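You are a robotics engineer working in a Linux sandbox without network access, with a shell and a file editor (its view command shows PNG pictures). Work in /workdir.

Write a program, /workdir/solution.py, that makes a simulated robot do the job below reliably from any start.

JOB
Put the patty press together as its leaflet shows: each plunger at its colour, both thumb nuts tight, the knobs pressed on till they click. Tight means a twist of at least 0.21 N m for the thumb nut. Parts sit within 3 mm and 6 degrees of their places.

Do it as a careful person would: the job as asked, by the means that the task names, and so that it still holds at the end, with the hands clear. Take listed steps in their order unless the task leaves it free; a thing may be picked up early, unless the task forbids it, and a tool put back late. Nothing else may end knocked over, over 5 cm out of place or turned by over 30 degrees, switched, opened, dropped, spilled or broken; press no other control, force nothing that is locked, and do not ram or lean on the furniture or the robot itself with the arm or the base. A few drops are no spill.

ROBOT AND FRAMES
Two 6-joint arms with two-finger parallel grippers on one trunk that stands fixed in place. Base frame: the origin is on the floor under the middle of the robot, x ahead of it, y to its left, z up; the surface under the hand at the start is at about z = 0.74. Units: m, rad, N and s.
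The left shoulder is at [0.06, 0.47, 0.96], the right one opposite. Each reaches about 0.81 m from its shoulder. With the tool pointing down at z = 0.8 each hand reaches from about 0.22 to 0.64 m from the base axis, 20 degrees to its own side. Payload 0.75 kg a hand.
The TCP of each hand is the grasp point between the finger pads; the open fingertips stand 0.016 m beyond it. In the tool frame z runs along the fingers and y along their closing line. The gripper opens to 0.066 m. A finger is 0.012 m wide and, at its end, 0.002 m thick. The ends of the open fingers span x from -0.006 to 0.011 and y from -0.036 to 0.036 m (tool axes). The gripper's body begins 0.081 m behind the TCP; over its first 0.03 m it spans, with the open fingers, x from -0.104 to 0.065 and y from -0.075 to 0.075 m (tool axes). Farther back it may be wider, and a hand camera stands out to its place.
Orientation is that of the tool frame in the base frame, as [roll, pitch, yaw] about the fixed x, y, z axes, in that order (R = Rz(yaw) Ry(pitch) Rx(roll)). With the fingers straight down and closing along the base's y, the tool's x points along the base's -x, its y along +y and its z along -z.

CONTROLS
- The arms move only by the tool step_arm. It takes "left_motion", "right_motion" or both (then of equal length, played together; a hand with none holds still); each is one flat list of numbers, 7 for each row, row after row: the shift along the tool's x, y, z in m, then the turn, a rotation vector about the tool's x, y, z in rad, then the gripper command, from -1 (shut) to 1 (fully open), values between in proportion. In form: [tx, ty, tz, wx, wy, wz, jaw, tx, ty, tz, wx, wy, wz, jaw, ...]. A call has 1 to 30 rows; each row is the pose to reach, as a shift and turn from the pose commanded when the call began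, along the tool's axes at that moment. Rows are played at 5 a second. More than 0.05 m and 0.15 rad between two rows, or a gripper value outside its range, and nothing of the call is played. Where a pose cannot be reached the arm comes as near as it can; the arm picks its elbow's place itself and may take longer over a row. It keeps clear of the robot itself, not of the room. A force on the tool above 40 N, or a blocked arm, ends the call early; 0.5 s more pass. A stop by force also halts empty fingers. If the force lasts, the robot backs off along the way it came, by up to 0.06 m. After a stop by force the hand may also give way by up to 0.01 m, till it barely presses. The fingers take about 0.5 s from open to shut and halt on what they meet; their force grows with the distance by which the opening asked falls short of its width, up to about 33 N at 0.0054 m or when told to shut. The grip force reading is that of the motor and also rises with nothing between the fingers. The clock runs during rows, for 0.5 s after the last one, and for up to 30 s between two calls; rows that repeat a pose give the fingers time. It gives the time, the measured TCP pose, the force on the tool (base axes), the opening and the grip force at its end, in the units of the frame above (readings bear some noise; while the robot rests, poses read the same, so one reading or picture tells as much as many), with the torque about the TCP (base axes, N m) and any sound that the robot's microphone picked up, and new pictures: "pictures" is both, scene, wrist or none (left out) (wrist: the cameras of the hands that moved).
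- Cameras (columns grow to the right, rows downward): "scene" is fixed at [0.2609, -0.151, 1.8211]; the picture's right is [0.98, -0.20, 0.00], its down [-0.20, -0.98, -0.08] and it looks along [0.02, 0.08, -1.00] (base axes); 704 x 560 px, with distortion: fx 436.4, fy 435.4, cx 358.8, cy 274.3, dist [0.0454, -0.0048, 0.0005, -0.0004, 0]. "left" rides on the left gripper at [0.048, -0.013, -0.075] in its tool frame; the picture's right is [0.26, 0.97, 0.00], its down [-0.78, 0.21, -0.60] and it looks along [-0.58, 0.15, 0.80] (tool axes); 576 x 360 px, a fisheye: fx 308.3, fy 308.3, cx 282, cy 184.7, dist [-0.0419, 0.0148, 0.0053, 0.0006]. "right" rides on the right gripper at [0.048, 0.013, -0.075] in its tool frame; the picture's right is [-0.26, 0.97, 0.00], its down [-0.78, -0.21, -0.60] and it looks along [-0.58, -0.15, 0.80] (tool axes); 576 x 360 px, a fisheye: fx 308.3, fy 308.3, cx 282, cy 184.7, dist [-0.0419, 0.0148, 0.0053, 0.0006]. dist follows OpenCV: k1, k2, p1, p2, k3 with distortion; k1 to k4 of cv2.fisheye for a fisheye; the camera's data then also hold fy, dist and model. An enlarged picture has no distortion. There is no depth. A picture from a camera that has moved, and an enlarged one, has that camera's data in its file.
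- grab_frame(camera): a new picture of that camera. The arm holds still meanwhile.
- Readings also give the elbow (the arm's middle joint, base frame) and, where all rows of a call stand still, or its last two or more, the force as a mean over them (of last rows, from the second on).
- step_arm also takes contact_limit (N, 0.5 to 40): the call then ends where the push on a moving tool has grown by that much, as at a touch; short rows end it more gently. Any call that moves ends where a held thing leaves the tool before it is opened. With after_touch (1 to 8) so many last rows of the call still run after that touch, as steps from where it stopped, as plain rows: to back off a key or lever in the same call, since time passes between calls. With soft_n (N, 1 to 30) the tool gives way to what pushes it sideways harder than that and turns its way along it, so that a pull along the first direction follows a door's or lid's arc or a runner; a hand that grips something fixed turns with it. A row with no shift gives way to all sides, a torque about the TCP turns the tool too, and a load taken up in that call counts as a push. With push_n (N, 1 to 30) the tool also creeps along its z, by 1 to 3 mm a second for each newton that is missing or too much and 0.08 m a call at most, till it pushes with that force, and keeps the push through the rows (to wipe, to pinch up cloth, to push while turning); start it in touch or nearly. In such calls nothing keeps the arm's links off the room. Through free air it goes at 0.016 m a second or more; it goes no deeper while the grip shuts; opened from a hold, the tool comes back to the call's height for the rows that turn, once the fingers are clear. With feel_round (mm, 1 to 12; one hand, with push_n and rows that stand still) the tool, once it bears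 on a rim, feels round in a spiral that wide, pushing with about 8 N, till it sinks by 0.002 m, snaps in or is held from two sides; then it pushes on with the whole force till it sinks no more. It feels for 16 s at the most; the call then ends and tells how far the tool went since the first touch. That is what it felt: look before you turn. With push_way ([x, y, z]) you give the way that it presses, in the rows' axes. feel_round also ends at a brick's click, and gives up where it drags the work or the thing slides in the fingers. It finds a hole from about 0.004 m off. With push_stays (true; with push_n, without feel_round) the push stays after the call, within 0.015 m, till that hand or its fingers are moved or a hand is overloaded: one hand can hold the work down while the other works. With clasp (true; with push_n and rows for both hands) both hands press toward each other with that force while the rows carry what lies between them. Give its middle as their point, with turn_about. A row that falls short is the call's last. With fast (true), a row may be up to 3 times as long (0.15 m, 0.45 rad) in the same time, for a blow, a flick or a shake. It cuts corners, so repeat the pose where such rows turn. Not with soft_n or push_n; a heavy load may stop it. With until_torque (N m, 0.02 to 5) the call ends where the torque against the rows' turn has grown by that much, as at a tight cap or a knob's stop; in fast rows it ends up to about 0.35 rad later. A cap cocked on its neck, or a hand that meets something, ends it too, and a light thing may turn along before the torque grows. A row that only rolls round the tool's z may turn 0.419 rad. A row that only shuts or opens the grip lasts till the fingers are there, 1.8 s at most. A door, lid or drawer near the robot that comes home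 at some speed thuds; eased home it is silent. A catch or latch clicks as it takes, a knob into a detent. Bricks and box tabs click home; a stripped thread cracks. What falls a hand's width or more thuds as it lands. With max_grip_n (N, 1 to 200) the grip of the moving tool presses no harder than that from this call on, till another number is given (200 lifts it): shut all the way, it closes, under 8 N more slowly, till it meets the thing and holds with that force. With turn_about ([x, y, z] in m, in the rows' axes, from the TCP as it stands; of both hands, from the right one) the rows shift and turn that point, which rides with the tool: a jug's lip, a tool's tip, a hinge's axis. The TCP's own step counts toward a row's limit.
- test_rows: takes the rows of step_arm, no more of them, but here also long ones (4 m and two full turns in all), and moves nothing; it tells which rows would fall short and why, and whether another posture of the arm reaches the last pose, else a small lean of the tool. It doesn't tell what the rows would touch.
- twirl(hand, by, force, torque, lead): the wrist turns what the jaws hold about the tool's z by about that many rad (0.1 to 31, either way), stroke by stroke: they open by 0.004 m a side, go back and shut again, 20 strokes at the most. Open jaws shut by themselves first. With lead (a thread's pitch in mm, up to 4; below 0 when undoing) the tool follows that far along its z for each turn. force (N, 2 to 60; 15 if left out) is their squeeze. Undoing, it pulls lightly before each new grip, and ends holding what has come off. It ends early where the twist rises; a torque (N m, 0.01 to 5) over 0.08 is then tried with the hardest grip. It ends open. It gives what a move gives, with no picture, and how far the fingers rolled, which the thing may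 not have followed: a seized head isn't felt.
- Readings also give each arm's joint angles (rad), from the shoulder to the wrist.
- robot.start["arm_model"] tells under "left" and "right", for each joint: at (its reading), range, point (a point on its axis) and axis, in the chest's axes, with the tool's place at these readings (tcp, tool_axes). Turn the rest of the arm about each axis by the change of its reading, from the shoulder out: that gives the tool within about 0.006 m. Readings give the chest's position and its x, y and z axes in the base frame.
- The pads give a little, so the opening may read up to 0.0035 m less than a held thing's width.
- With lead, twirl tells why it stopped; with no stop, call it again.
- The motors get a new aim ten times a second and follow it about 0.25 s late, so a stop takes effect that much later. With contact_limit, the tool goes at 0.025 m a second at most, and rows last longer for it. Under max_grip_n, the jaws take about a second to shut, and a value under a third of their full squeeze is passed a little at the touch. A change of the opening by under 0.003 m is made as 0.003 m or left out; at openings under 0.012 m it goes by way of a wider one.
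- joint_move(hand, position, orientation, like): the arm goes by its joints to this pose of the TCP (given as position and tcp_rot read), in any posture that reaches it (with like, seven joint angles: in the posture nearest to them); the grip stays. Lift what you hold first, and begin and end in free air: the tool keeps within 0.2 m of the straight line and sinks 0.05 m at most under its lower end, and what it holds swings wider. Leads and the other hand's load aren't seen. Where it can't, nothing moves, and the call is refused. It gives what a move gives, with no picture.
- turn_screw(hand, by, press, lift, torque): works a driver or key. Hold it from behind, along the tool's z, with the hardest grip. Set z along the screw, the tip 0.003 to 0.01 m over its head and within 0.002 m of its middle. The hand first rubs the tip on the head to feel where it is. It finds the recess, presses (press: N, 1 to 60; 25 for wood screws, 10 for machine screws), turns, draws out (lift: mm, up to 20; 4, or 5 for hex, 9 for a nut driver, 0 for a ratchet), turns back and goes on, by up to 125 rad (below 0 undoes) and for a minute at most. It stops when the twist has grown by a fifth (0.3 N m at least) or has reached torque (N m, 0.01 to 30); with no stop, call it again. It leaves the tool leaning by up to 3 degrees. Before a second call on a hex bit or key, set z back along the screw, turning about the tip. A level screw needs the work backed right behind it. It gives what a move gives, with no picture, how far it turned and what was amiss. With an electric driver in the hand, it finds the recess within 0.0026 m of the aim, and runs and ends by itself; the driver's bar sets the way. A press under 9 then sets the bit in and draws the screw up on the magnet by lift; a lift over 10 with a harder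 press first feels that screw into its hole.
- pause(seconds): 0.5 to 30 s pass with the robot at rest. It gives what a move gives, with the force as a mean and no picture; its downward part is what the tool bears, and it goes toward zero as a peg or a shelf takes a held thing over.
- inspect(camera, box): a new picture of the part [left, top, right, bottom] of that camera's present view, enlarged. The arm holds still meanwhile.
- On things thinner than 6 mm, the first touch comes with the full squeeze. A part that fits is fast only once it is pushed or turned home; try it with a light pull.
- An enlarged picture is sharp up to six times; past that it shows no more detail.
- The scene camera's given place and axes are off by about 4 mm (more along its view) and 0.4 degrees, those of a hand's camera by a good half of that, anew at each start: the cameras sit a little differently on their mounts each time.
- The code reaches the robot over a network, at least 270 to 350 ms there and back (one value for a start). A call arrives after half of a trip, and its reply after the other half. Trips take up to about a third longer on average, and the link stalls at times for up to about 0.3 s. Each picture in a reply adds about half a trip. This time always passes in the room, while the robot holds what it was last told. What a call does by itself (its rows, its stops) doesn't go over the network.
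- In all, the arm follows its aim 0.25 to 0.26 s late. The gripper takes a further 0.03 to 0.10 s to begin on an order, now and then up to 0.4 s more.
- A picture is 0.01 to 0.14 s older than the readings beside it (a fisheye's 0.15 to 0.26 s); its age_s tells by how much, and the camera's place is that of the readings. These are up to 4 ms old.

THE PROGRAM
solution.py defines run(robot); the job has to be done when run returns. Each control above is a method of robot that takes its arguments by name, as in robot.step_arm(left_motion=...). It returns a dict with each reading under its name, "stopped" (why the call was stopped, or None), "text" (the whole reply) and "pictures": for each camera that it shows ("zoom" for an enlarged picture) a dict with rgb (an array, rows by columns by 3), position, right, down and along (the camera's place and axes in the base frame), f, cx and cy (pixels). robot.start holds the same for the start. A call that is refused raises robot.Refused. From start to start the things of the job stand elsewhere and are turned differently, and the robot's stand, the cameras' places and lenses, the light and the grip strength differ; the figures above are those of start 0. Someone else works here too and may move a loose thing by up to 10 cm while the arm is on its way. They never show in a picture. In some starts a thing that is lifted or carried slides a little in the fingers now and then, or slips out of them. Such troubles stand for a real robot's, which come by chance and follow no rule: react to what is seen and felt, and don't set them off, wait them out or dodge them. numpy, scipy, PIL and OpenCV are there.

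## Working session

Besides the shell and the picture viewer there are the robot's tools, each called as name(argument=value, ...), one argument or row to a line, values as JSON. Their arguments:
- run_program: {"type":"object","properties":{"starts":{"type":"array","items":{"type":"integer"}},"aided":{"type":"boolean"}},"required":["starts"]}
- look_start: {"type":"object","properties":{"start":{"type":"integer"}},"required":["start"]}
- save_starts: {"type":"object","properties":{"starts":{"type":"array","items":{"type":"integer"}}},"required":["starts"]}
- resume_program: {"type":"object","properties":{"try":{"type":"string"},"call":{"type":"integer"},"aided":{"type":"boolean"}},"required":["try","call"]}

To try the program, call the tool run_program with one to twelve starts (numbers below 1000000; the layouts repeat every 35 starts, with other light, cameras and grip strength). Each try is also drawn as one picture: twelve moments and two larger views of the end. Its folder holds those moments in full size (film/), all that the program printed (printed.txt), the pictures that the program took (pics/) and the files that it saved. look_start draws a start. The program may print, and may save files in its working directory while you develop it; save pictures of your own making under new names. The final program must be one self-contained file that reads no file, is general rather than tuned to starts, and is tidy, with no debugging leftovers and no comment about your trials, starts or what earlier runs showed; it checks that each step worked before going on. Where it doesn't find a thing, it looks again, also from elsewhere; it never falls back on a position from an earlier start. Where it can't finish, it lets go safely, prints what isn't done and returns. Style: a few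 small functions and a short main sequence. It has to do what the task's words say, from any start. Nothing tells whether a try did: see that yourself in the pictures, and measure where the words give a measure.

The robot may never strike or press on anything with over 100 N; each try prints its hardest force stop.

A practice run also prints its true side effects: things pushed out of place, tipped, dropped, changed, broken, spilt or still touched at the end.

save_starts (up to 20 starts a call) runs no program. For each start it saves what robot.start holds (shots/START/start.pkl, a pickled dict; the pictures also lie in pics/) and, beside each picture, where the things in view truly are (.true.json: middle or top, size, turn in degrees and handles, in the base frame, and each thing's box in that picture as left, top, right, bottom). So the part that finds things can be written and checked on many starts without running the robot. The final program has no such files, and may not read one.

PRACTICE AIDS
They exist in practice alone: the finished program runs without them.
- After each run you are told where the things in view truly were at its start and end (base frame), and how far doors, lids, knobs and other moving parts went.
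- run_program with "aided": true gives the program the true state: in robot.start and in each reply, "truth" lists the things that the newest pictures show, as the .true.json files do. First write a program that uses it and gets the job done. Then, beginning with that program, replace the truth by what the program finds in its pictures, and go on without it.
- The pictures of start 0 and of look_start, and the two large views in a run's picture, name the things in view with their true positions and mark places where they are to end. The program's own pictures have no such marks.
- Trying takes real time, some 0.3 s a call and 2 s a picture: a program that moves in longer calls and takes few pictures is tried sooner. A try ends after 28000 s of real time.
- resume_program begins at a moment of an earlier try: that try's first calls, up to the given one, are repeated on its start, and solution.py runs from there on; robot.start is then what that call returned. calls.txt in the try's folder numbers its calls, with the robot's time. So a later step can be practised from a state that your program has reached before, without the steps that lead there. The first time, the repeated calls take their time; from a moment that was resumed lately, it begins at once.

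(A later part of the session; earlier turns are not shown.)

View /workdir/pics/a.png

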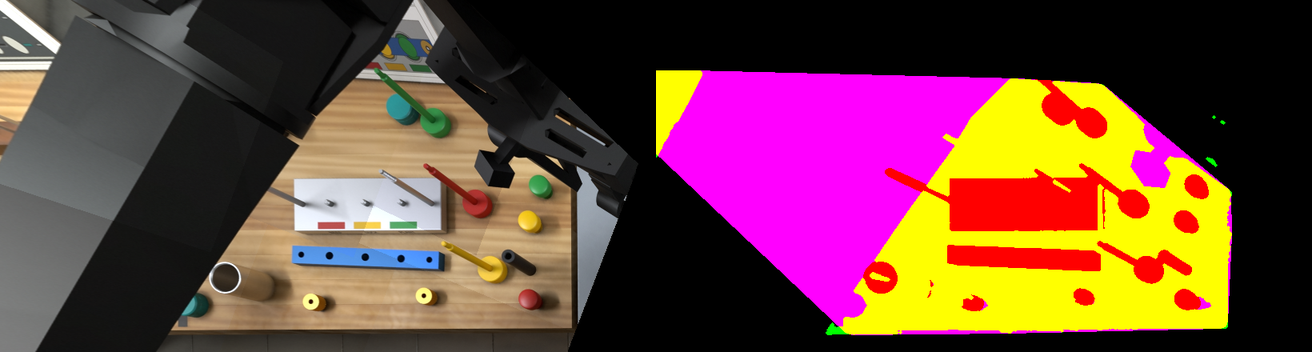

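```bash
cd /workdir; ls; ls dev; wc -l src/*
```

```text
dev
pics
runs
shots
solution.py
src
start0
ba.pkl
ba.py
build.sh
cams.py
crop.py
e1.py
e10.py
e11.py
e12.py
e13.py
e14.py
e15.py
e2.py
e3.py
e4.py
e5.py
e6.py
e7.py
e8.py
e9.py
ed.py
extremes.py
fmap.py
held.py
id.pkl
jr.py
kin.py
ld.py
lib.py
loc.pkl
maps.pkl
maps2.pkl
mk_first.py
mk_sights.py
mk_surv.py
mont.py
moved.py
nuts.py
ov.py
ovm.py
p1.py
p2.py
plan_pic.py
rec.py
replay.py
resume.sh
rpv.py
sm.py
st.py
sv2.py
svr.py
t_body.py
t_cam.py
t_col.py
t_fing.py
t_fing2.py
t_foreign.py
t_fric.py
t_fric2.py
t_fric3.py
t_grip.py
t_id.py
t_id2.py
t_kp.py
t_loc.py
t_nut.py
t_pics.py
t_plan.py
t_reach.py
t_rest.py
t_right.py
t_slide.py
t_state.py
t_surv2.py
t_survey.py
t_sv.py
tmp1.py
tmp2.py
tmp3.py
tmp4.py
   76 src/a_geom.py
  159 src/b_shapes.py
  228 src/c_vision.py
  216 src/d_survey.py
  237 src/e_arm.py
  154 src/f_plan.py
  100 src/g_sight.py
  261 src/h_bench.py
  295 src/i_job.py
 1726 total
```

```bash
cd /workdir; cat dev/fmap.py; echo ------; cat dev/t_state.py; echo -----; cat dev/build.sh
```

```text
# fmap.py RUN [k]: plan of the last survey with the foreign map of the k-th state note
exec(open('t_state.py').read().split("if __name__")[0])
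run=sys.argv[1]; L=load(run); b=state_of(run,int(sys.argv[2]) if len(sys.argv)>2 else -1)
S=[];
for n,name,kw,r in L:
    if name=='grab_frame': S.append([View(r['pictures']['scene'])])
    if name=='inspect': S[-1].append(View(r['pictures']['zoom'],S[-1][0].wood))
plan=Plan(S[-1][1:]); rgb=(plan.levels[0]/1.4*255).clip(0,255).astype(np.uint8); im=rgb.copy()
im[b.foreign.cells]=(0,255,255); im[b.foreign.bulky]=(255,0,255)
mont([rgb[::-1,::-1].copy(),im[::-1,::-1].copy()],1)
------
exec(open('t_plan.py').read().split("if __name__")[0])
from rec import _state
exec(open('rec.py').read().split("def restore")[1].split("def truth_of")[0].join(["def restore",""]))
def state_of(run,k=-1):
    S=[kw['state'] for n,name,kw,r in load(run) if name=='note:state']
    b=restore(None,S[k])
    for p in b.parts:
        if p.kind=='spacer': p.tone='dark'
    return b
if __name__=='__main__':
    run,kind=sys.argv[1:3]; b=state_of(run); t=time.time(); out=[]
    print([(str(p),p.middle.round(3),p.frame[:3,2].round(2)) for p in b.loose if tilt_of(p.frame)>.3], b.base.place)
    try:
        while len(out)<9 and (leg:=next_leg(b,kind)): out.append(do(b,leg)+f'>{tilt_of(leg.part.frame)/DEG:.0f}')
    except (Failed,Missed) as e: out.append('FAILED')
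    print(run,f'{time.time()-t:.0f}s',' '.join(out))
-----
#!/bin/bash
# build.sh dev|final [extra file]
cd /workdir
if [ "$1" = final ]; then
python - <<'PY'
import glob,re
s='\n\n'.join(open(f).read().strip('\n')+'\n' for f in sorted(glob.glob('/workdir/src/[a-y]_*.py')))
s=''.join(l for l in s.splitlines(True) if not l.rstrip().endswith('# dev'))
open('/workdir/solution.py','w').write(s)
PY
else cat src/[a-y]_*.py dev/rec.py $2 > solution.py; fi
python -c "exec(open('/workdir/solution.py').read())"
```

```bash
cd /workdir; cat src/d_survey.py src/f_plan.py
```

```text
# ---------------------------------------------------------------- finding the parts from above

AREA, CELL = ((0.2, -0.55), (0.86, 0.68)), 1.5 * MM
LEVELS = np.arange(14, 300, 15) * MM
COUNTS, ALL_THINGS = {'disc': 3, 'ring': 3, 'spacer': 2, 'nut': 2}, 18
# the share of its border that a part has to show for no other way of resting to be tried
SURE = 0.8
NEARBY = grid(*[(15 * MM, 1.5 * MM)] * 2, 0, 0, 0, 0)
# kind, tone, and the heights and the radius (mm) of its widest round
ROUND_PARTS = [('disc', 'teal', (10,), 23.5), ('ring', 'grey', (42,), 28), ('spacer', 'dark', (3, 53), 11),
               *[('plunger', tone, (8,), 23.5) for tone in COLOURS],
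               *[('knob', tone, (20,), 18) for tone in COLOURS], ('nut', 'brass', (15,), 15)]


class Plan:
    """Views from one place, flattened onto level planes over the working area."""

    xy = np.stack(np.meshgrid(*[np.arange(low, high, CELL) for low, high in zip(*AREA)], indexing='ij'), -1)

    def __init__(self, views):
        self.views, self.eye, self.levels = views, views[0].eye, {}
        self.wood = grown(grown(self.likeness('wood', 0) > 0.5, -3), 3)
        self.table = grown(self.patch([self.xy[grown(self.wood, -12)]]), 12)

    def likeness(self, tone, height):
        if height not in self.levels:
            points = np.dstack([self.xy, np.full(self.xy.shape[:2], TABLE + height * MM)])
            rgb = self.levels[height] = np.zeros(points.shape, np.float32)
            for view in self.views:
                pixels = view.project(points)
                np.copyto(rgb, view.sample(pixels), where=view.covers(pixels, 1)[..., None])
        return likeness(self.levels[height], tone).astype(np.float32)

    def view_of(self, part):
        return min(self.views, key=lambda view: abs(view.project(part.middle) / view.size - 0.5).max())

    def along_sight(self, points, level):
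        """Where the lines of sight through some points meet a level."""
        return self.eye + (points - self.eye) * (self.eye[2] - level) / np.maximum(self.eye[2] - points[..., 2:], 0.01)

    def in_line(self, part, other):
        """Whether a part's middle is seen against another thing."""
        return overlap(part.at(shifted(part.frame, self.along_sight(part.middle, other.middle[2]) - part.middle)), other)

    def patch(self, hulls):
        """The cells within the convex outlines of some sets of points."""
        mask = np.zeros(self.xy.shape[:2], np.uint8)
        for points in filter(len, hulls):
            cells = np.round((points[:, :2] - self.xy[0, 0]) / CELL).astype(np.int32)
            cv2.fillConvexPoly(mask, cv2.convexHull(cells[:, ::-1].copy()), 1)
        return mask > 0

    def hidden_by(self, things):
        return grown(self.patch(self.along_sight(carry(thing.frame, solid.corners), TABLE)
                                for thing in things for solid in thing.solids), 3)

    def peaks(self, score, count, apart):
        score = score.copy()
        for _ in range(count):
            at = np.unravel_index(np.argmax(score), score.shape)
            if score[at] > 0.15:
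                yield self.xy[at], score[at]
            score[norm(self.xy - self.xy[at], axis=2) < apart] = 0


def grown(mask, by):
    """The mask grown by so many mm, or shrunk."""
    if by < 0:
        return ~grown(~mask, -by)
    return distance_transform_edt(~mask, CELL / MM) <= by if mask.any() else mask


def band_mean(image, inner, outer):
    """The mean over a round band (mm) about each cell of a plan."""
    span = np.arange(-int(outer * MM / CELL) - 1, int(outer * MM / CELL) + 2) * CELL / MM
    distance = np.hypot(span[:, None], span)
    kernel = ((distance >= inner) & (distance <= outer)).astype(np.float32)
    return cv2.filter2D(image, -1, kernel / kernel.sum())


def round_score(plan, kind, tone, height, radius):
    like = plan.likeness(tone, height)
    if kind == 'ring':
        score = (band_mean(like, 25.3, 27.7) - band_mean(like, 30, 34)) * band_mean(plan.likeness('hole', height), 0, 18)
    elif kind == 'nut':
        score = (band_mean(like, 6, 14) - band_mean(like, 18, 22)) * band_mean(plan.likeness('hole', height), 0, 2.5)
    else:
        score = np.minimum(band_mean(like, 0, radius / 2), band_mean(like, 0.75 * radius, radius - 1))
        score -= band_mean(like, radius + 1.5, radius + 5.5)
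    return score * ramp(band_mean(plan.likeness('wood', 0), radius + 5, radius + 25), 0.15, 0.45)


def settle(views, part, things, reaches=(5, 3, 2)):
    """Moves a part's frame onto its borders in the views."""
    fit = Fit(views, [part], things + [part] * (part not in things), part.place.copy(), part.freedom, reaches)
    part.frame = fit.motion @ part.frame
    return fit


def long_blobs(plan, mask, length, width):
    """The frames of the mask's patches that are about this long and wide (mm)."""
    for contour in cv2.findContours(mask.astype(np.uint8), cv2.RETR_EXTERNAL, cv2.CHAIN_APPROX_NONE)[0]:
        corners = plan.xy[0, 0] + CELL * cv2.boxPoints(cv2.minAreaRect(contour))[:, ::-1]
        short, long = sorted([corners[1] - corners[0], corners[2] - corners[1]], key=norm)
        if abs(norm(long) / MM - length) < 0.12 * length and abs(norm(short) / MM - width) < 0.3 * width + 3:
            yield pose([*corners.mean(0), TABLE], turn(UP * np.arctan(-long[0] / (long[1] + 1e-9))))


def find_base(plan):
    """The base, from its row of three coloured labels."""
    tones = [plan.likeness(tone, PLATE) for tone in COLOURS]
    row = cv2.morphologyEx(cv2.morphologyEx(1.0 * (sum(tones) > 0.5), cv2.MORPH_OPEN, np.ones((3, 3))),
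                           cv2.MORPH_CLOSE, np.ones((15, 15)))
    found = []
    for frame in long_blobs(plan, row, 182, 13):
        for half_turn in (0, np.pi):
            middle = frame @ pose(axes=turn(UP * half_turn)) @ pose([39 * MM, 0, 0])
            spots = (carry(middle, [(-39 * MM, y * MM, 0) for y in PEGS])[:, :2] - plan.xy[0, 0]) / CELL
            labels = [COLOURS[np.argmax([like[tuple(spot.round().astype(int))] for like in tones])] for spot in spots]
            if len(set(labels)) == 3:
                found.append(Part('base', 'grey', middle, labels))
    return max(found, key=lambda base: settle(plan.views, base, []).quality, default=None)


def lacking(things, kind, tone):
    return COUNTS.get(kind, 1) - sum((thing.kind, thing.tone) == (kind, tone) for thing in things)


def find_bar(plan, known):
    bars = [Part('bar', 'blue', frame) for frame in long_blobs(plan, plan.likeness('blue', 6) > 0.5, 270, 34)]
    return [bar for bar in bars if settle(plan.views, bar, known).quality > 0.35][:1]


def find_standing(plan, known, foreign, kind, tone, heights, radius, least=SURE):
    """The parts of one sort that stand on the table, upright or upside down, apart from the known things."""
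    count, found = lacking(known, kind, tone), []
    scores = np.min([round_score(plan, kind, tone, height, radius) for height in heights], 0)
    for xy, score in plan.peaks(scores, COUNTS.get(kind, 1) + 4, 1.5 * radius * MM):
        part = Part(kind, tone, pose([*xy, TABLE]))
        if not foreign.covers(part) and not any(overlap(part, other) for other in known):
            found.append((settle(plan.views, part, known).quality, score, part))
    found.sort(key=lambda entry: -entry[0] * entry[1])
    if DEBUG: print(kind, tone, [(round(float(s), 2), round(float(t), 2)) for s, t, _ in found])  # dev
    return [right_way_up(plan, part, known) for quality, _, part in found[:count] if quality > least]


def right_way_up(plan, part, known):
    """The part as it stands, or upside down if that explains the views better."""
    if part.kind not in UNDERSIDES:
        return part
    return max(part, part.resting(180, 0, part.place), key=lambda guess: settle(plan.views, guess, known).merit)


def find_fallen(plan, known, foreign, kind, tone, *sizes):
    """The parts of one sort that may lie, lean or rest on the base, as the best ways to explain the patches of their tone."""
    def worth(guess):
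        if guess not in standing:
            guess.frame = best_guess(plan.view_of(guess), [guess], known + [guess], guess.place, NEARBY) @ guess.frame
        fit = settle(plan.views, guess, known, (2,) if guess in standing else (12, 8, 5, 3, 2))
        if DEBUG and fit.quality > .45: print('   ', kind, round(fit.merit), round(fit.quality, 2), round(tilt_of(guess.frame) / DEG), guess.middle.round(3))  # dev
        return (fit.quality - 0.4 - 0.15 * (guess not in standing) - 0.05 * guess.askew) * fit.seen.sum()
    standing, guesses, found = find_standing(plan, known, foreign, kind, tone, *sizes, least=0.4), [], []
    explained = known if tone == 'grey' else [Part('labels', None, known[0].frame), *known[1:]]
    patches = (plan.likeness(tone, 0) > 0.5) & plan.table & ~foreign.cells & ~plan.hidden_by(explained)
    patches = grown(grown(grown(grown(patches, 3), -6), 14), -11)
    for contour in cv2.findContours(patches.astype(np.uint8), cv2.RETR_EXTERNAL, cv2.CHAIN_APPROX_NONE)[0]:
        middle, radius = cv2.minEnclosingCircle(contour)
        spot = np.r_[plan.xy[0, 0] + CELL * np.array(middle[::-1]), TABLE]
        if 10 * MM < radius * CELL < 65 * MM:
            guesses += rests_at(plan, Part(kind, tone, pose()), spot, known[0])
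    for score, guess in sorted(((worth(guess), guess) for guess in standing + guesses), key=lambda pair: -pair[0]):
        if score > 0 and not foreign.covers(guess) and not any(plan.in_line(guess, other) for other in found):
            found.append(guess)
    return sorted(found, key=lambda guess: not any(overlap(guess, part) for part in standing))[:lacking(known, kind, tone)]


def rests_at(plan, part, spot, base):
    """All the ways in which a part may rest, on the table or on the base, so that it is seen against a spot."""
    for tilt, floor in product((0, *RESTS[part.kind], *PROPPED.get(part.kind, ())), (TABLE, TABLE + PLATE * MM)):
        for yaw in np.arange(0, 360, 15 if tilt % 180 else 360) * DEG:
            middle = part.resting(tilt, yaw, floor * UP).middle
            guess = part.resting(tilt, yaw, np.r_[plan.along_sight(spot, middle[2])[:2], floor])
            if overlap(guess, base, 0) == (floor > TABLE):
                yield guess


def find_parts(plan, known, foreign):
    """The parts that are not yet among the known things. The base comes first in these; without it, no fallen part is sought."""
    things = known + (find_bar(plan, known) if lacking(known, 'bar', 'blue') else [])
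    for find, sort in product([find_standing] + [find_fallen] * (not lacking(known, 'base', 'grey')), ROUND_PARTS):
        things += find(plan, things, foreign, *sort) if lacking(things, *sort[:2]) else []
    return things[len(known):]


def overlap(part, other, margin=5 * MM):
    """Whether a part's middle lies within another thing's outline, seen from above."""
    return cv2.pointPolygonTest(cv2.convexHull(other.corners[:, :2].astype(np.float32)), tuple(part.middle[:2]), True) > -margin


def foreign_cells(plan, things):
    """The cells of the table that show neither wood nor any of the things."""
    return binary_fill_holes(plan.table & ~plan.wood & ~plan.hidden_by(things))


class Foreign:
    """Marks on the table and other people's things, which are taken to be the taller the wider they are."""

    def __init__(self, cells):
        self.cells, self.bulky = cells, grown(grown(cells, -12), 12)
        inward, xy = distance_transform_edt(self.bulky, CELL)[::4, ::4], Plan.xy[::4, ::4]
        top = np.clip(3 * inward, 75 * MM, 0.3)
        layers = [(inward > 0) & (level <= top) & ((level > top - 15 * MM) | (inward < 7 * MM)) for level in LEVELS]
        self.cloud = np.concatenate([np.c_[xy[layer], np.full(layer.sum(), TABLE + level)] for level, layer in zip(LEVELS, layers)])

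    def covers(self, part):
        return self.bulky[norm(Plan.xy - part.middle[:2], axis=2) < 5 * MM].any()
# ---------------------------------------------------------------- planning grasps and routes

# kind: its width across the grip, the opening to come and go with, the grip's height over its foot,
# and other heights that may serve once it has fallen (mm)
GRIPS = {'disc': (47, 62, 10.5, 4.5), 'ring': (56, 66, 29, 13), 'plunger': (12, 30, 50, 32, 72), 'spacer': (23, 37, 41, 14, 28),
         'bar': (32, 41, 10), 'nut': (30, 42, 11, 5), 'knob': (36, 50, 19, 15.5)}
GRIPS = {kind: MM * np.array(sizes) for kind, sizes in GRIPS.items()}
LEANS, HEADINGS = np.arange(-176, 181, 4) * DEG, np.arange(36) * 10 * DEG
HOVER = 22 * MM
# points along the front edge of the robot's own stand
STAND = np.array(list(product((0.13, 0.155, 0.18), np.arange(-0.8, 0.8, 0.01), (0.8, 0.83))))
Hold = namedtuple('Hold', 'cost arm tool end jaws', defaults=(np.inf, None, None, None, None))


def way_out(part, frame, tool):
    """How far the tool has to back off along its axis from a part at this frame to be clear over it or beside it."""
    along, height = -tool[:3, 2] @ frame[:3, 2], carry(inv(frame) @ tool, PINCH)[2]
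    beyond, along = part.height - height if along > 0 else height, np.clip(abs(along), 0.1, 0.999)
    return min((beyond + 9 * MM) / along, (GRIPS[part.kind][0] / 2 + 14 * MM) / np.sqrt(1 - along ** 2))


def cloud_of(things):
    return np.concatenate([carry(thing.frame, solid.skin) for thing in things for solid in thing.solids])


def clearance(pieces, cloud):
    """How near moving pieces come to the cloud's points beside them, or to the table, which fingertips may skim."""
    nearest = 0.04
    for piece in pieces:
        corners = piece.corners
        low, high = corners.min(0), corners.max(0)
        near = cloud[cloud[:, 2] > low[2] - (piece.kind != 'finger') * 0.04]
        for way in (0, 1):
            near = near[(near[:, way] > low[way] - 0.04) & (near[:, way] < high[way] + 0.04)]
        near = carry(inv(piece.frame), near)
        nearest = min(nearest, *(solid.distance(near) for solid in piece.solids))
        nearest = min(nearest, {'hand': low[2] - TABLE, 'finger': 8 * (low[2] - TABLE)}.get(piece.kind, nearest))
    return nearest


def grasp_pose(point, heading, lean):
    """The tool pinching a point with its closing line square to the z axis; a positive lean has the camera behind the fingers."""
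    axes = turn(UP * heading) @ turn((0, -lean, 0)) @ np.diag([-1.0, 1.0, -1.0])
    return pose(point - axes @ PINCH, axes)


class Stances:
    """The ways for an arm to hold a part with its foot at a frame, and up to rise over it, worked out lean by lean.

    Leans count from the part's own axis. Poses like the shunned ones, in which something went wrong, cost more.
    """

    def __init__(self, arm, part, frame, cloud, rise=15 * MM):
        self.arm, self.part, self.frame, self.rise, self.known = arm, part, frame, rise, {}
        self.cloud = np.r_[cloud, carry(frame, part.solids[0].skin)] if part.kind == 'plunger' else cloud
        self.jaws, self.along = Jaws(*GRIPS[part.kind][:2]), 0
        self.heights = GRIPS[part.kind][2:3 if part.upright else None]
        lying = part.at(frame).lying
        ahead = (UP if lying else frame[:3, 3] - arm.shoulder) @ frame[:3, :3]
        steepness = 0.75 if frame is part.frame else 0.99
        self.headings = np.arctan2(ahead[1], ahead[0]) - HEADINGS[abs(np.cos(HEADINGS)) >= lying * steepness]
        if part.kind == 'bar':
            side = np.sign(frame[1, 1] * arm.shoulder[1])
            self.along, self.headings = side * POSTS[0] * MM, [-side * np.pi / 2]

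    def price(self, height, lean):
        """What a lean costs: it should be slight, and leave the part's foot in the camera's view."""
        slant, foot = abs(abs(lean) - tilt_of(self.frame)), abs(height * np.sin(lean) - 3 * MM)
        return (slant / (35 * DEG)) ** 2 + 0.15 * (lean < 0) + 1.5 * ramp(foot, 0.022, 0.04) if slant < 66 * DEG else np.inf

    def cost(self, tool):
        """How awkward it is to come and go with open fingers, and to grip and lift the part in this pose."""
        arm, (width, opening), room = self.arm, self.jaws, np.inf
        raised, out = shifted(tool, self.rise * UP), backed(tool, way_out(self.part, self.frame, tool) + 4 * MM)
        if not all(arm.reaches(stop, 0.02) for stop in (tool, raised, out)):
            return np.inf
        for stop, apart in ((tool, opening), (tool, width), (raised, width), (arm.drawn_in(backed(out, HOVER)), opening)):
            room = min(room, clearance(arm.body(stop, apart), self.cloud) / MM)
            if room < 0:
                return np.inf
        joints = np.array([arm.joints_for(stop) for stop in (raised, out)])
        tight = np.maximum(0, 0.25 - np.minimum(joints - LOWEST, HIGHEST - joints).min(0)) @ (0, 0, 7, 2, 2, 3)
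        shunned = sum(norm(gap(tool, other) * np.repeat((50, 4), 3)) < 1 for other in arm.shunned)
        return 3 * max(0, 1 - room / 16) ** 2 + 4 * max(0, 3.5 - room) + tight + shunned + 4 * tool[2, 1] ** 2

    def costs(self, tools):
        return [self.cost(tool) for tool in tools]

    def at(self, height, lean):
        if (height, lean) not in self.known:
            tools = [self.frame @ grasp_pose((0, self.along, height), heading, lean) for heading in self.headings]
            self.known[height, lean] = [(cost, self.arm.joints_for(tool)[5], tool)
                                        for cost, tool in zip(self.costs(tools), tools) if cost < np.inf]
        return self.known[height, lean]


class Endwise(Stances):
    """Stances that hold a lying spacer by its ends: where it is, or else anyhow turned over a spot."""

    def __init__(self, arm, part, cloud, spot=None):
        here = part.frame @ pose(part.height / 2 * UP, turn((0, -np.pi / 2, 0)))
        super().__init__(arm, part, here if spot is None else pose(spot + GRIPS[part.kind][0] / 2 * UP), cloud)
        self.jaws, self.heights = Jaws(part.height, WIDEST), [0]
        self.headings = (-np.pi / 2, np.pi / 2) if spot is None else self.headings


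def screwed(tool, frame, angle):
    """The pose turned clockwise about the upright through a frame."""
    return twist(np.r_[0, 0, 0, -angle * UP], frame[:3, 3]) @ tool


def best_stroke(costs):
    """The cost and the angle of the handiest turn from the first of some poses that follow each other clockwise."""
    return min(zip(np.maximum.accumulate(costs)[5:14] + 5 / HEADINGS[5:14], HEADINGS[5:14]))


class Strokes(Stances):
    """Stances from which the part can also be turned clockwise, the farther the better."""

    def costs(self, tools):
        costs = super().costs(tools)
        return [best_stroke(np.roll(costs, -index))[0] for index in range(len(tools))]


def best_hold(start, end):
    """The best way for one arm to take a part from one stance to another."""
    best = Hold()
    for price, way in sorted((start.price(*way) + end.price(*way), way) for way in product(start.heights, LEANS)):
        if price < best.cost and start.at(*way):
            for (cost, roll, tool), (end_cost, end_roll, end_tool) in product(start.at(*way), end.at(*way)):
                total = price + cost + end_cost + abs(roll - end_roll) * (0.1 + abs(np.sin(way[1])))
                if total < best.cost:
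                    best = Hold(total, start.arm, tool, end_tool, start.jaws)
    return best


def route(arm, end, cloud):
    """Rows of joint angles to a pose: up, across and down, no higher than needed to keep clear."""
    def room(joints):
        tool = arm.tool_at(joints)
        load = [arm.held.at(shifted(tool @ arm.grip, -drop * UP)) for drop in drops]
        lowest = [piece.corners[:, 2].min() - TABLE for piece in load] + [tool[2, 3] - 0.017 - TABLE]
        pieces = arm.body(tool, max(arm.width, arm.opening))
        return min(*lowest, clearance(pieces + load, cloud), clearance(pieces[:2], cloud + 0.02 * UP))
    options, drops = [], {0, max(0, arm.slack - HOVER)} if arm.held else ()
    for height in np.arange(min(arm.tool[2, 3], end[2, 3]), TABLE + 0.36, 0.02):
        stops = [arm.joints_for(arm.drawn_in(shifted(tool, max(0, height - tool[2, 3]) * UP))) for tool in (arm.tool, end)]
        least = min(room(joints) for joints in np.linspace(*stops, 4 + int(norm(stops[1] - stops[0]) / 0.04)))
        options.append((least, stops))
        if least > 0.02:
            break
    least, stops = max(options, key=lambda option: option[0])
    log('route', least * 1e3, len(options))  # dev
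    return joint_path(arm, [arm.joints, *stops, arm.joints_for(end)])
```

```bash
cd /workdir; cat src/i_job.py
```

```text
# ---------------------------------------------------------------- the job

# kind: the heights (mm over the table) of its foot when it is home, meets its first guide and is safely guided
SEATS = {'disc': (14, 22, 17.5), 'ring': (14, 29, 22), 'plunger': (29, 56, 46), 'spacer': (14, 97, 70), 'bar': (69, 133, 75),
         'nut': (81, 97, 92), 'knob': (123, 133, 129)}
PLACES = {'spacer': POSTS, 'bar': (0,), 'nut': POSTS}
GUIDES = {'ring': 'disc', 'plunger': 'ring', 'knob': 'plunger'}
PITCH, TIGHT, CLICK, AWKWARD = 1.25 * MM, 0.25, 'snap', 10
Leg = namedtuple('Leg', 'cost part team seated')
NO_LEG = Leg(np.inf, None, [], False)


def fitted_at(bench, kind, frame):
    return next((part for part in bench.parts
                 if part.fitted and part.kind == kind and norm(gap(part.frame, frame)[:2]) < 0.02), None)


def seat_of(bench, kind, y):
    """Where a part's foot belongs."""
    seat = bench.base.frame @ pose((0, y * MM, SEATS[kind][0] * MM))
    guide = fitted_at(bench, GUIDES.get(kind), seat)
    return centred(seat, guide) if guide else seat


def free_spots(bench, part, *arms):
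    """Places on bare table to set a part down at, the handiest for these arms first."""
    def distance(spot):
        return max(norm(spot - arm.shoulder[:2]) for arm in arms)
    cloud, spots = bench.cloud(part)[:, :2], []
    for spot in sorted(bench.bare, key=lambda spot: abs(distance(spot) - 0.4) + 0.5 * norm(spot - bench.base.place[:2])):
        if norm(cloud - spot, axis=1).min() > 0.05 and all(norm(spot - other) > 0.05 for other in spots):
            spots.append(spot)
    return [np.r_[spot, TABLE] for spot in spots if distance(spot) < 0.72][:20]


def cheapest(legs):
    return min(legs, key=lambda leg: leg.cost, default=NO_LEG)


def seating_leg(bench, part, seat, cloud):
    """The next leg of an upright part's way: straight to its seat, or else to a spot from where that is easier."""
    home, entry, _ = np.array(SEATS[part.kind]) * MM
    starts = {arm: Stances(arm, part, part.frame, cloud) for arm in bench.arms}
    ends = {arm: (Strokes if part.kind == 'nut' else Stances)(arm, part, seat, cloud, entry - home + 8 * MM) for arm in bench.arms}
    holds = [best_hold(starts[arm], ends[arm]) for arm in bench.arms]
    if part.kind == 'bar':
        return Leg(max(hold.cost for hold in holds), part, holds, True)
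    legs = [Leg(hold.cost, part, [hold], True) for hold in holds]
    for first, second in product(bench.arms, repeat=2):
        toll = 2 + 4 * part.moves
        least = (best_hold(starts[first], starts[first]).cost + best_hold(ends[second], ends[second]).cost) / 2 + toll
        if least < cheapest(legs).cost - 1:
            for spot in free_spots(bench, part, first, second):
                hold = best_hold(starts[first], Stances(first, part, pose(spot), cloud))
                if hold.cost + toll < cheapest(legs).cost:
                    onward = best_hold(Stances(second, part, pose(spot), cloud), ends[second])
                    legs.append(Leg(hold.cost + toll + onward.cost, part, [hold], False))
    return cheapest(legs)


def righting_leg(bench, part, cloud):
    """The next leg of a fallen part's way, a quarter turn at a time, to standing upright on a free spot."""
    legs = []
    for arm in bench.arms:
        start = Stances(arm, part, part.frame, cloud)
        for spot in free_spots(bench, part, arm)[:6] if best_hold(start, start).arm else ():
            rests = [(0, Stances(arm, part, part.resting(tilt, 0, spot).frame, cloud)) for tilt in {0, 180 * (part.kind in TUBES)}]
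            for tilt in RESTS[part.kind]:
                trials = [part.resting(tilt, yaw, spot) for yaw in HEADINGS[::3 if tilt < 180 else 36]]
                stances = [Stances(arm, part, trial.frame, cloud) for trial in trials if clearance([trial], cloud) > 10 * MM]
                rests += [(min(best_hold(stance, rest).cost + cost + 4 for cost, rest in rests), stance) for stance in stances]
            holds = [(cost, best_hold(start, rest)) for cost, rest in rests if cost < cheapest(legs).cost]
            legs += [Leg(hold.cost + cost, part, [hold], False) for cost, hold in holds]
    return cheapest(legs)


def endwise_leg(bench, part, cloud):
    """A leg that takes a lying spacer to a free spot, for a better hold there."""
    holds = [best_hold(Endwise(arm, part, cloud), Endwise(arm, part, cloud, spot))
             for arm in bench.arms for spot in free_spots(bench, part, arm)[:3]]
    return cheapest(Leg(hold.cost + 15, part, [hold], False) for hold in holds)


def best_leg(bench, part, seat, cloud):
    if part.upright:
        return seating_leg(bench, part, seat, cloud)
    return cheapest([righting_leg(bench, part, cloud), endwise_leg(bench, part, cloud) if part.kind == 'spacer' else NO_LEG])


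def aside_leg(bench, part):
    """A leg that takes a part to a free spot within easy reach."""
    legs, cloud = [], bench.cloud(part)
    for arm in bench.arms:
        start = Stances(arm, part, part.frame, cloud)
        spots = [spot for spot in free_spots(bench, part, arm) if norm(spot - part.place) > 0.08]
        for spot in spots if best_hold(start, start).arm else ():
            hold = best_hold(start, Stances(arm, part, pose(spot), cloud))
            legs.append(Leg(hold.cost, part, [hold], False))
    return cheapest(legs)


def clearing_leg(bench, part, seat):
    """A leg that takes a neighbour, which bars the way to a part, somewhere else."""
    legs = []
    for other in sorted(bench.loose, key=lambda other: norm(other.place - part.place))[1:5]:
        if other.kind != 'bar' and other.moves < 2 and norm(other.place - part.place) < 0.2:
            leg = aside_leg(bench, other)
            legs.append(leg._replace(cost=leg.cost + 3 + best_leg(bench, part, seat, bench.cloud(part, other)).cost))
    return cheapest(legs)


def pairings(bench, kind):
    """The empty seats of a kind with the loose parts that suit them; fallen parts come first, then the hardest."""
    seats = {y: seat_of(bench, kind, y) for y in PLACES.get(kind, PEGS)}
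    seats = {y: seat for y, seat in seats.items() if not fitted_at(bench, kind, seat)}

    def strain(part, y):
        if part.tone in COLOURS and part.tone != bench.base.labels[PEGS.index(y)]:
            return np.inf
        return min(max(norm(spot - arm.shoulder) for spot in (part.place, seats[y][:3, 3])) for arm in bench.arms) ** 6
    options = [list(zip(parts, seats)) for parts in permutations([part for part in bench.loose if part.kind == kind], len(seats))]
    options = [pairs for pairs in options if sum(strain(*pair) for pair in pairs) < np.inf]
    if not options:
        raise Missed(f'a {kind} is missing')
    pairs = min(options, key=lambda pairs: sum(strain(*pair) for pair in pairs))
    pairs.sort(key=lambda pair: -strain(*pair) - tilt_of(pair[0].frame) - 50 * pair[0].place[2])
    return [(part, seats[y]) for part, y in pairs]


def cut_off(bench, kind):
    """The loose parts that would be much harder to pick up after a step of the leaflet than before it."""
    def effort(part, cloud):
        return min(best_hold(*[Stances(arm, part, part.frame, cloud)] * 2).cost for arm in bench.arms)
    before = bench.cloud(*bench.loose)
    after = np.r_[before, cloud_of([Part(kind, None, seat_of(bench, kind, y)) for y in PLACES.get(kind, PEGS)])]
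    near = [part for part in bench.loose if part.kind not in (kind, 'bar') and not part.moves and overlap(part, bench.base, 0.14)]
    return [part for part in near if effort(part, after) > max(AWKWARD, effort(part, before) + 3)]


def useful_legs(bench, kind, pairs):
    """Legs that would serve a step, the most wanted first."""
    yield from (aside_leg(bench, part) for part in cut_off(bench, kind))
    yield from (best_leg(bench, part, seat, bench.cloud(part)) for part, seat in pairs)
    yield from (clearing_leg(bench, part, seat) for part, seat in pairs)


def next_leg(bench, kind):
    """What to carry next in a step of the leaflet, and how; None once all its seats are filled."""
    pairs, legs = pairings(bench, kind), []
    if not pairs:
        return None
    for leg in useful_legs(bench, kind, pairs):
        legs.append(leg)
        if leg.cost < AWKWARD + 15 * (not leg.seated):
            break
    leg = cheapest(legs)
    if leg.cost == np.inf:
        raise Missed(f'no way was found to bring a {kind} to its place')
    log('plan', str(leg.part), leg.cost, [(hold.arm.side, 180 - tilt_of(hold.tool) / DEG, 180 - tilt_of(hold.end) / DEG, hold.arm.joints_for(hold.tool)[[2, 5]], hold.arm.joints_for(hold.end)[[2, 5]]) for hold in leg.team], 'relay' * (not leg.seated))  # dev
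    return leg


def carry_out(bench, leg):
    """Takes a part along one leg of its way, and checks that it ends there."""
    part, arms = leg.part, [hold.arm for hold in leg.team]
    goal = leg.team[0].end @ inv(leg.team[0].tool) @ part.frame
    guide, (home, entry, guided) = fitted_at(bench, GUIDES.get(part.kind), goal), np.array(SEATS[part.kind]) * MM
    bench.approach(part, leg.team)
    bench.grasp(arms, part)
    bench.heard, part.moves = '', part.moves + 1
    try:
        reached = bench.insert(arms, goal, entry - home, guided - home, guide) if leg.seated else bench.set_down(arms, goal)
    finally:
        part.frame = goal
    note('state', bench)  # dev
    part.frame, part.fitted = reached if part.kind == 'nut' else shifted(reached, (goal - reached)[2, 3] * UP), leg.seated
    part.fast = CLICK in bench.heard
    reply = bench.let_go(arms, part)
    quality = max([bench.look(arm, reply).refit(part, bench.things) for arm in arms])
    log('placed', str(part), gap(goal, reached)[:3] * 1e3, quality, truth_of(part.kind, goal))  # dev
    if quality < 0.3:
        part.fitted = part.fast
        raise Missed(f'the {part} is not where it was put')


def stance_at(bench, part, family, frame, rise):
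    """The best hand and pose, of a family of stances, to work on a part at a frame."""
    cloud = bench.cloud(part)
    stances = [family(arm, part, frame, cloud, rise) for arm in bench.arms]
    hold, stance = min(((best_hold(stance, stance), stance) for stance in stances), key=lambda pair: pair[0].cost)
    if hold.arm is None:
        raise Missed(f'the {part} is out of reach')
    return hold, stance


def stroke(bench, arm, nut, start, span):
    """Grips the nut at a pose and turns it by span at most; gives the angle, and whether its twist ended the turn."""
    bench.pinch([arm], nut)
    try:
        bench.play([arm], line_paths([arm], [screwed(start, nut.frame, span)], 10 * MM, 0.12), until_torque=TIGHT)
        angle, tight = span, False
    except Twisted:
        angle, tight = -gap(start, arm.tool)[5], True
    log('stroke', angle / DEG, tight, arm.torque, arm.width * 1e3, gap(screwed(start, nut.frame, angle), arm.tool)[:3] * 1e3, truth_of('nut', nut.frame))  # dev
    bench.set_jaws([arm], arm.jaws.opening)
    return angle, tight


def tighten(bench, nut):
    """Runs a nut down its post till its twist stops the hand. It is fast once a fresh grip is soon stopped too."""
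    seat = pose([*nut.place[:2], TABLE + SEATS['nut'][0] * MM], nut.frame[:3, :3])
    hold, strokes = stance_at(bench, nut, Strokes, seat, 9 * MM)
    arm, grip = hold.arm, inv(hold.tool) @ seat
    span = best_stroke([strokes.cost(screwed(hold.tool, seat, angle)) for angle in HEADINGS[:14]])[1]
    log('tighten', arm.side, -np.arcsin(hold.tool[2, 0]) / DEG, span / DEG, hold.cost)  # dev
    bench.approach(nut, [hold._replace(tool=nut.frame @ inv(grip))])
    turned, tight = 0.0, False
    while not tight and turned < 8 * 2 * np.pi:
        if turned:
            bench.play([arm], line_paths([arm], [nut.frame @ inv(grip)], 10 * MM, 0.12))
            bench.align([arm], [nut.frame @ inv(grip)], 1.2 * MM)
        angle, tight = stroke(bench, arm, nut, nut.frame @ inv(grip), span)
        turned += angle
        nut.frame = shifted(nut.frame, -min((nut.frame - seat)[2, 3], angle * PITCH / (2 * np.pi)) * UP)
    bench.let_go([arm], nut)
    bench.park()
    nut.fast = not tight or (turned < 45 * DEG and (nut.frame - seat)[2, 3] < 3 * MM)
    bench.undone += ['a nut does not feel tight'] * (not tight)


def press_on(bench, knob):
    """Grips a knob that rests on its plunger and presses it down, ever harder till it clicks."""
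    hold, _ = stance_at(bench, knob, Stances, knob.frame, 5 * MM)
    arm = hold.arm
    bench.approach(knob, [hold])
    bench.pinch([arm], knob)
    bench.heard, still = '', [arm.joints] * 2
    try:
        for force in range(4, 37, 4):
            if CLICK not in bench.heard:
                bench.play([arm], [still], [-force * UP] * 2)
                log('press', force, gap(arm.tool_at(still[0]), arm.tool)[:3] * 1e3, arm.width * 1e3, truth_of('knob', knob.frame))  # dev
    finally:
        knob.fast = CLICK in bench.heard
    bench.play([arm], [still])
    bench.let_go([arm], knob)
    if not knob.fast:
        raise Missed(f'the {knob} did not click')


def go_on(bench, kind):
    """Does the next thing in a step of the leaflet; tells whether there was one."""
    fasten = {'nut': tighten, 'knob': press_on}.get(kind)
    slack = [part for part in bench.parts if fasten and part.kind == kind and part.fitted and not part.fast]
    note('state', bench)  # dev
    if slack:
        fasten(bench, slack[0])
    elif leg := next_leg(bench, kind):
        carry_out(bench, leg)
        if not leg.seated:
            bench.survey()
    return bool(slack or leg)


def fit_all(bench, kind):
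    """Does one step of the leaflet, and starts it afresh from what is then seen whenever something goes amiss."""
    for attempt in range(7):
        try:
            if attempt:
                bench.clear_hands()
            bench.survey()
            bench.find_feet()
            if not all(go_on(bench, kind) for _ in range(16)):
                return
        except (Missed, ValueError) as trouble:
            print(f'Looking again: {trouble}.')
            log('MISSED', trouble, '' if isinstance(trouble, Missed) else __import__('traceback').format_exc())  # dev
            note('state', bench)  # dev
    raise Failed(f'not every {kind} could be fitted')


def run(robot):
    robot = Rec(robot)  # dev
    bench, steps = Bench(robot), list(SEATS)
    try:
        while steps:
            fit_all(bench, steps[0])
            steps.pop(0)
    except Failed as trouble:
        bench.undone += [str(trouble), *(f'no {kind} is on' for kind in steps[1:])]
        with suppress(Missed):
            bench.clear_hands()
    with suppress(Missed):
        bench.park()
    print(f'Not done: {"; ".join(bench.undone)}.' if bench.undone else 'The patty press is put together.')
```

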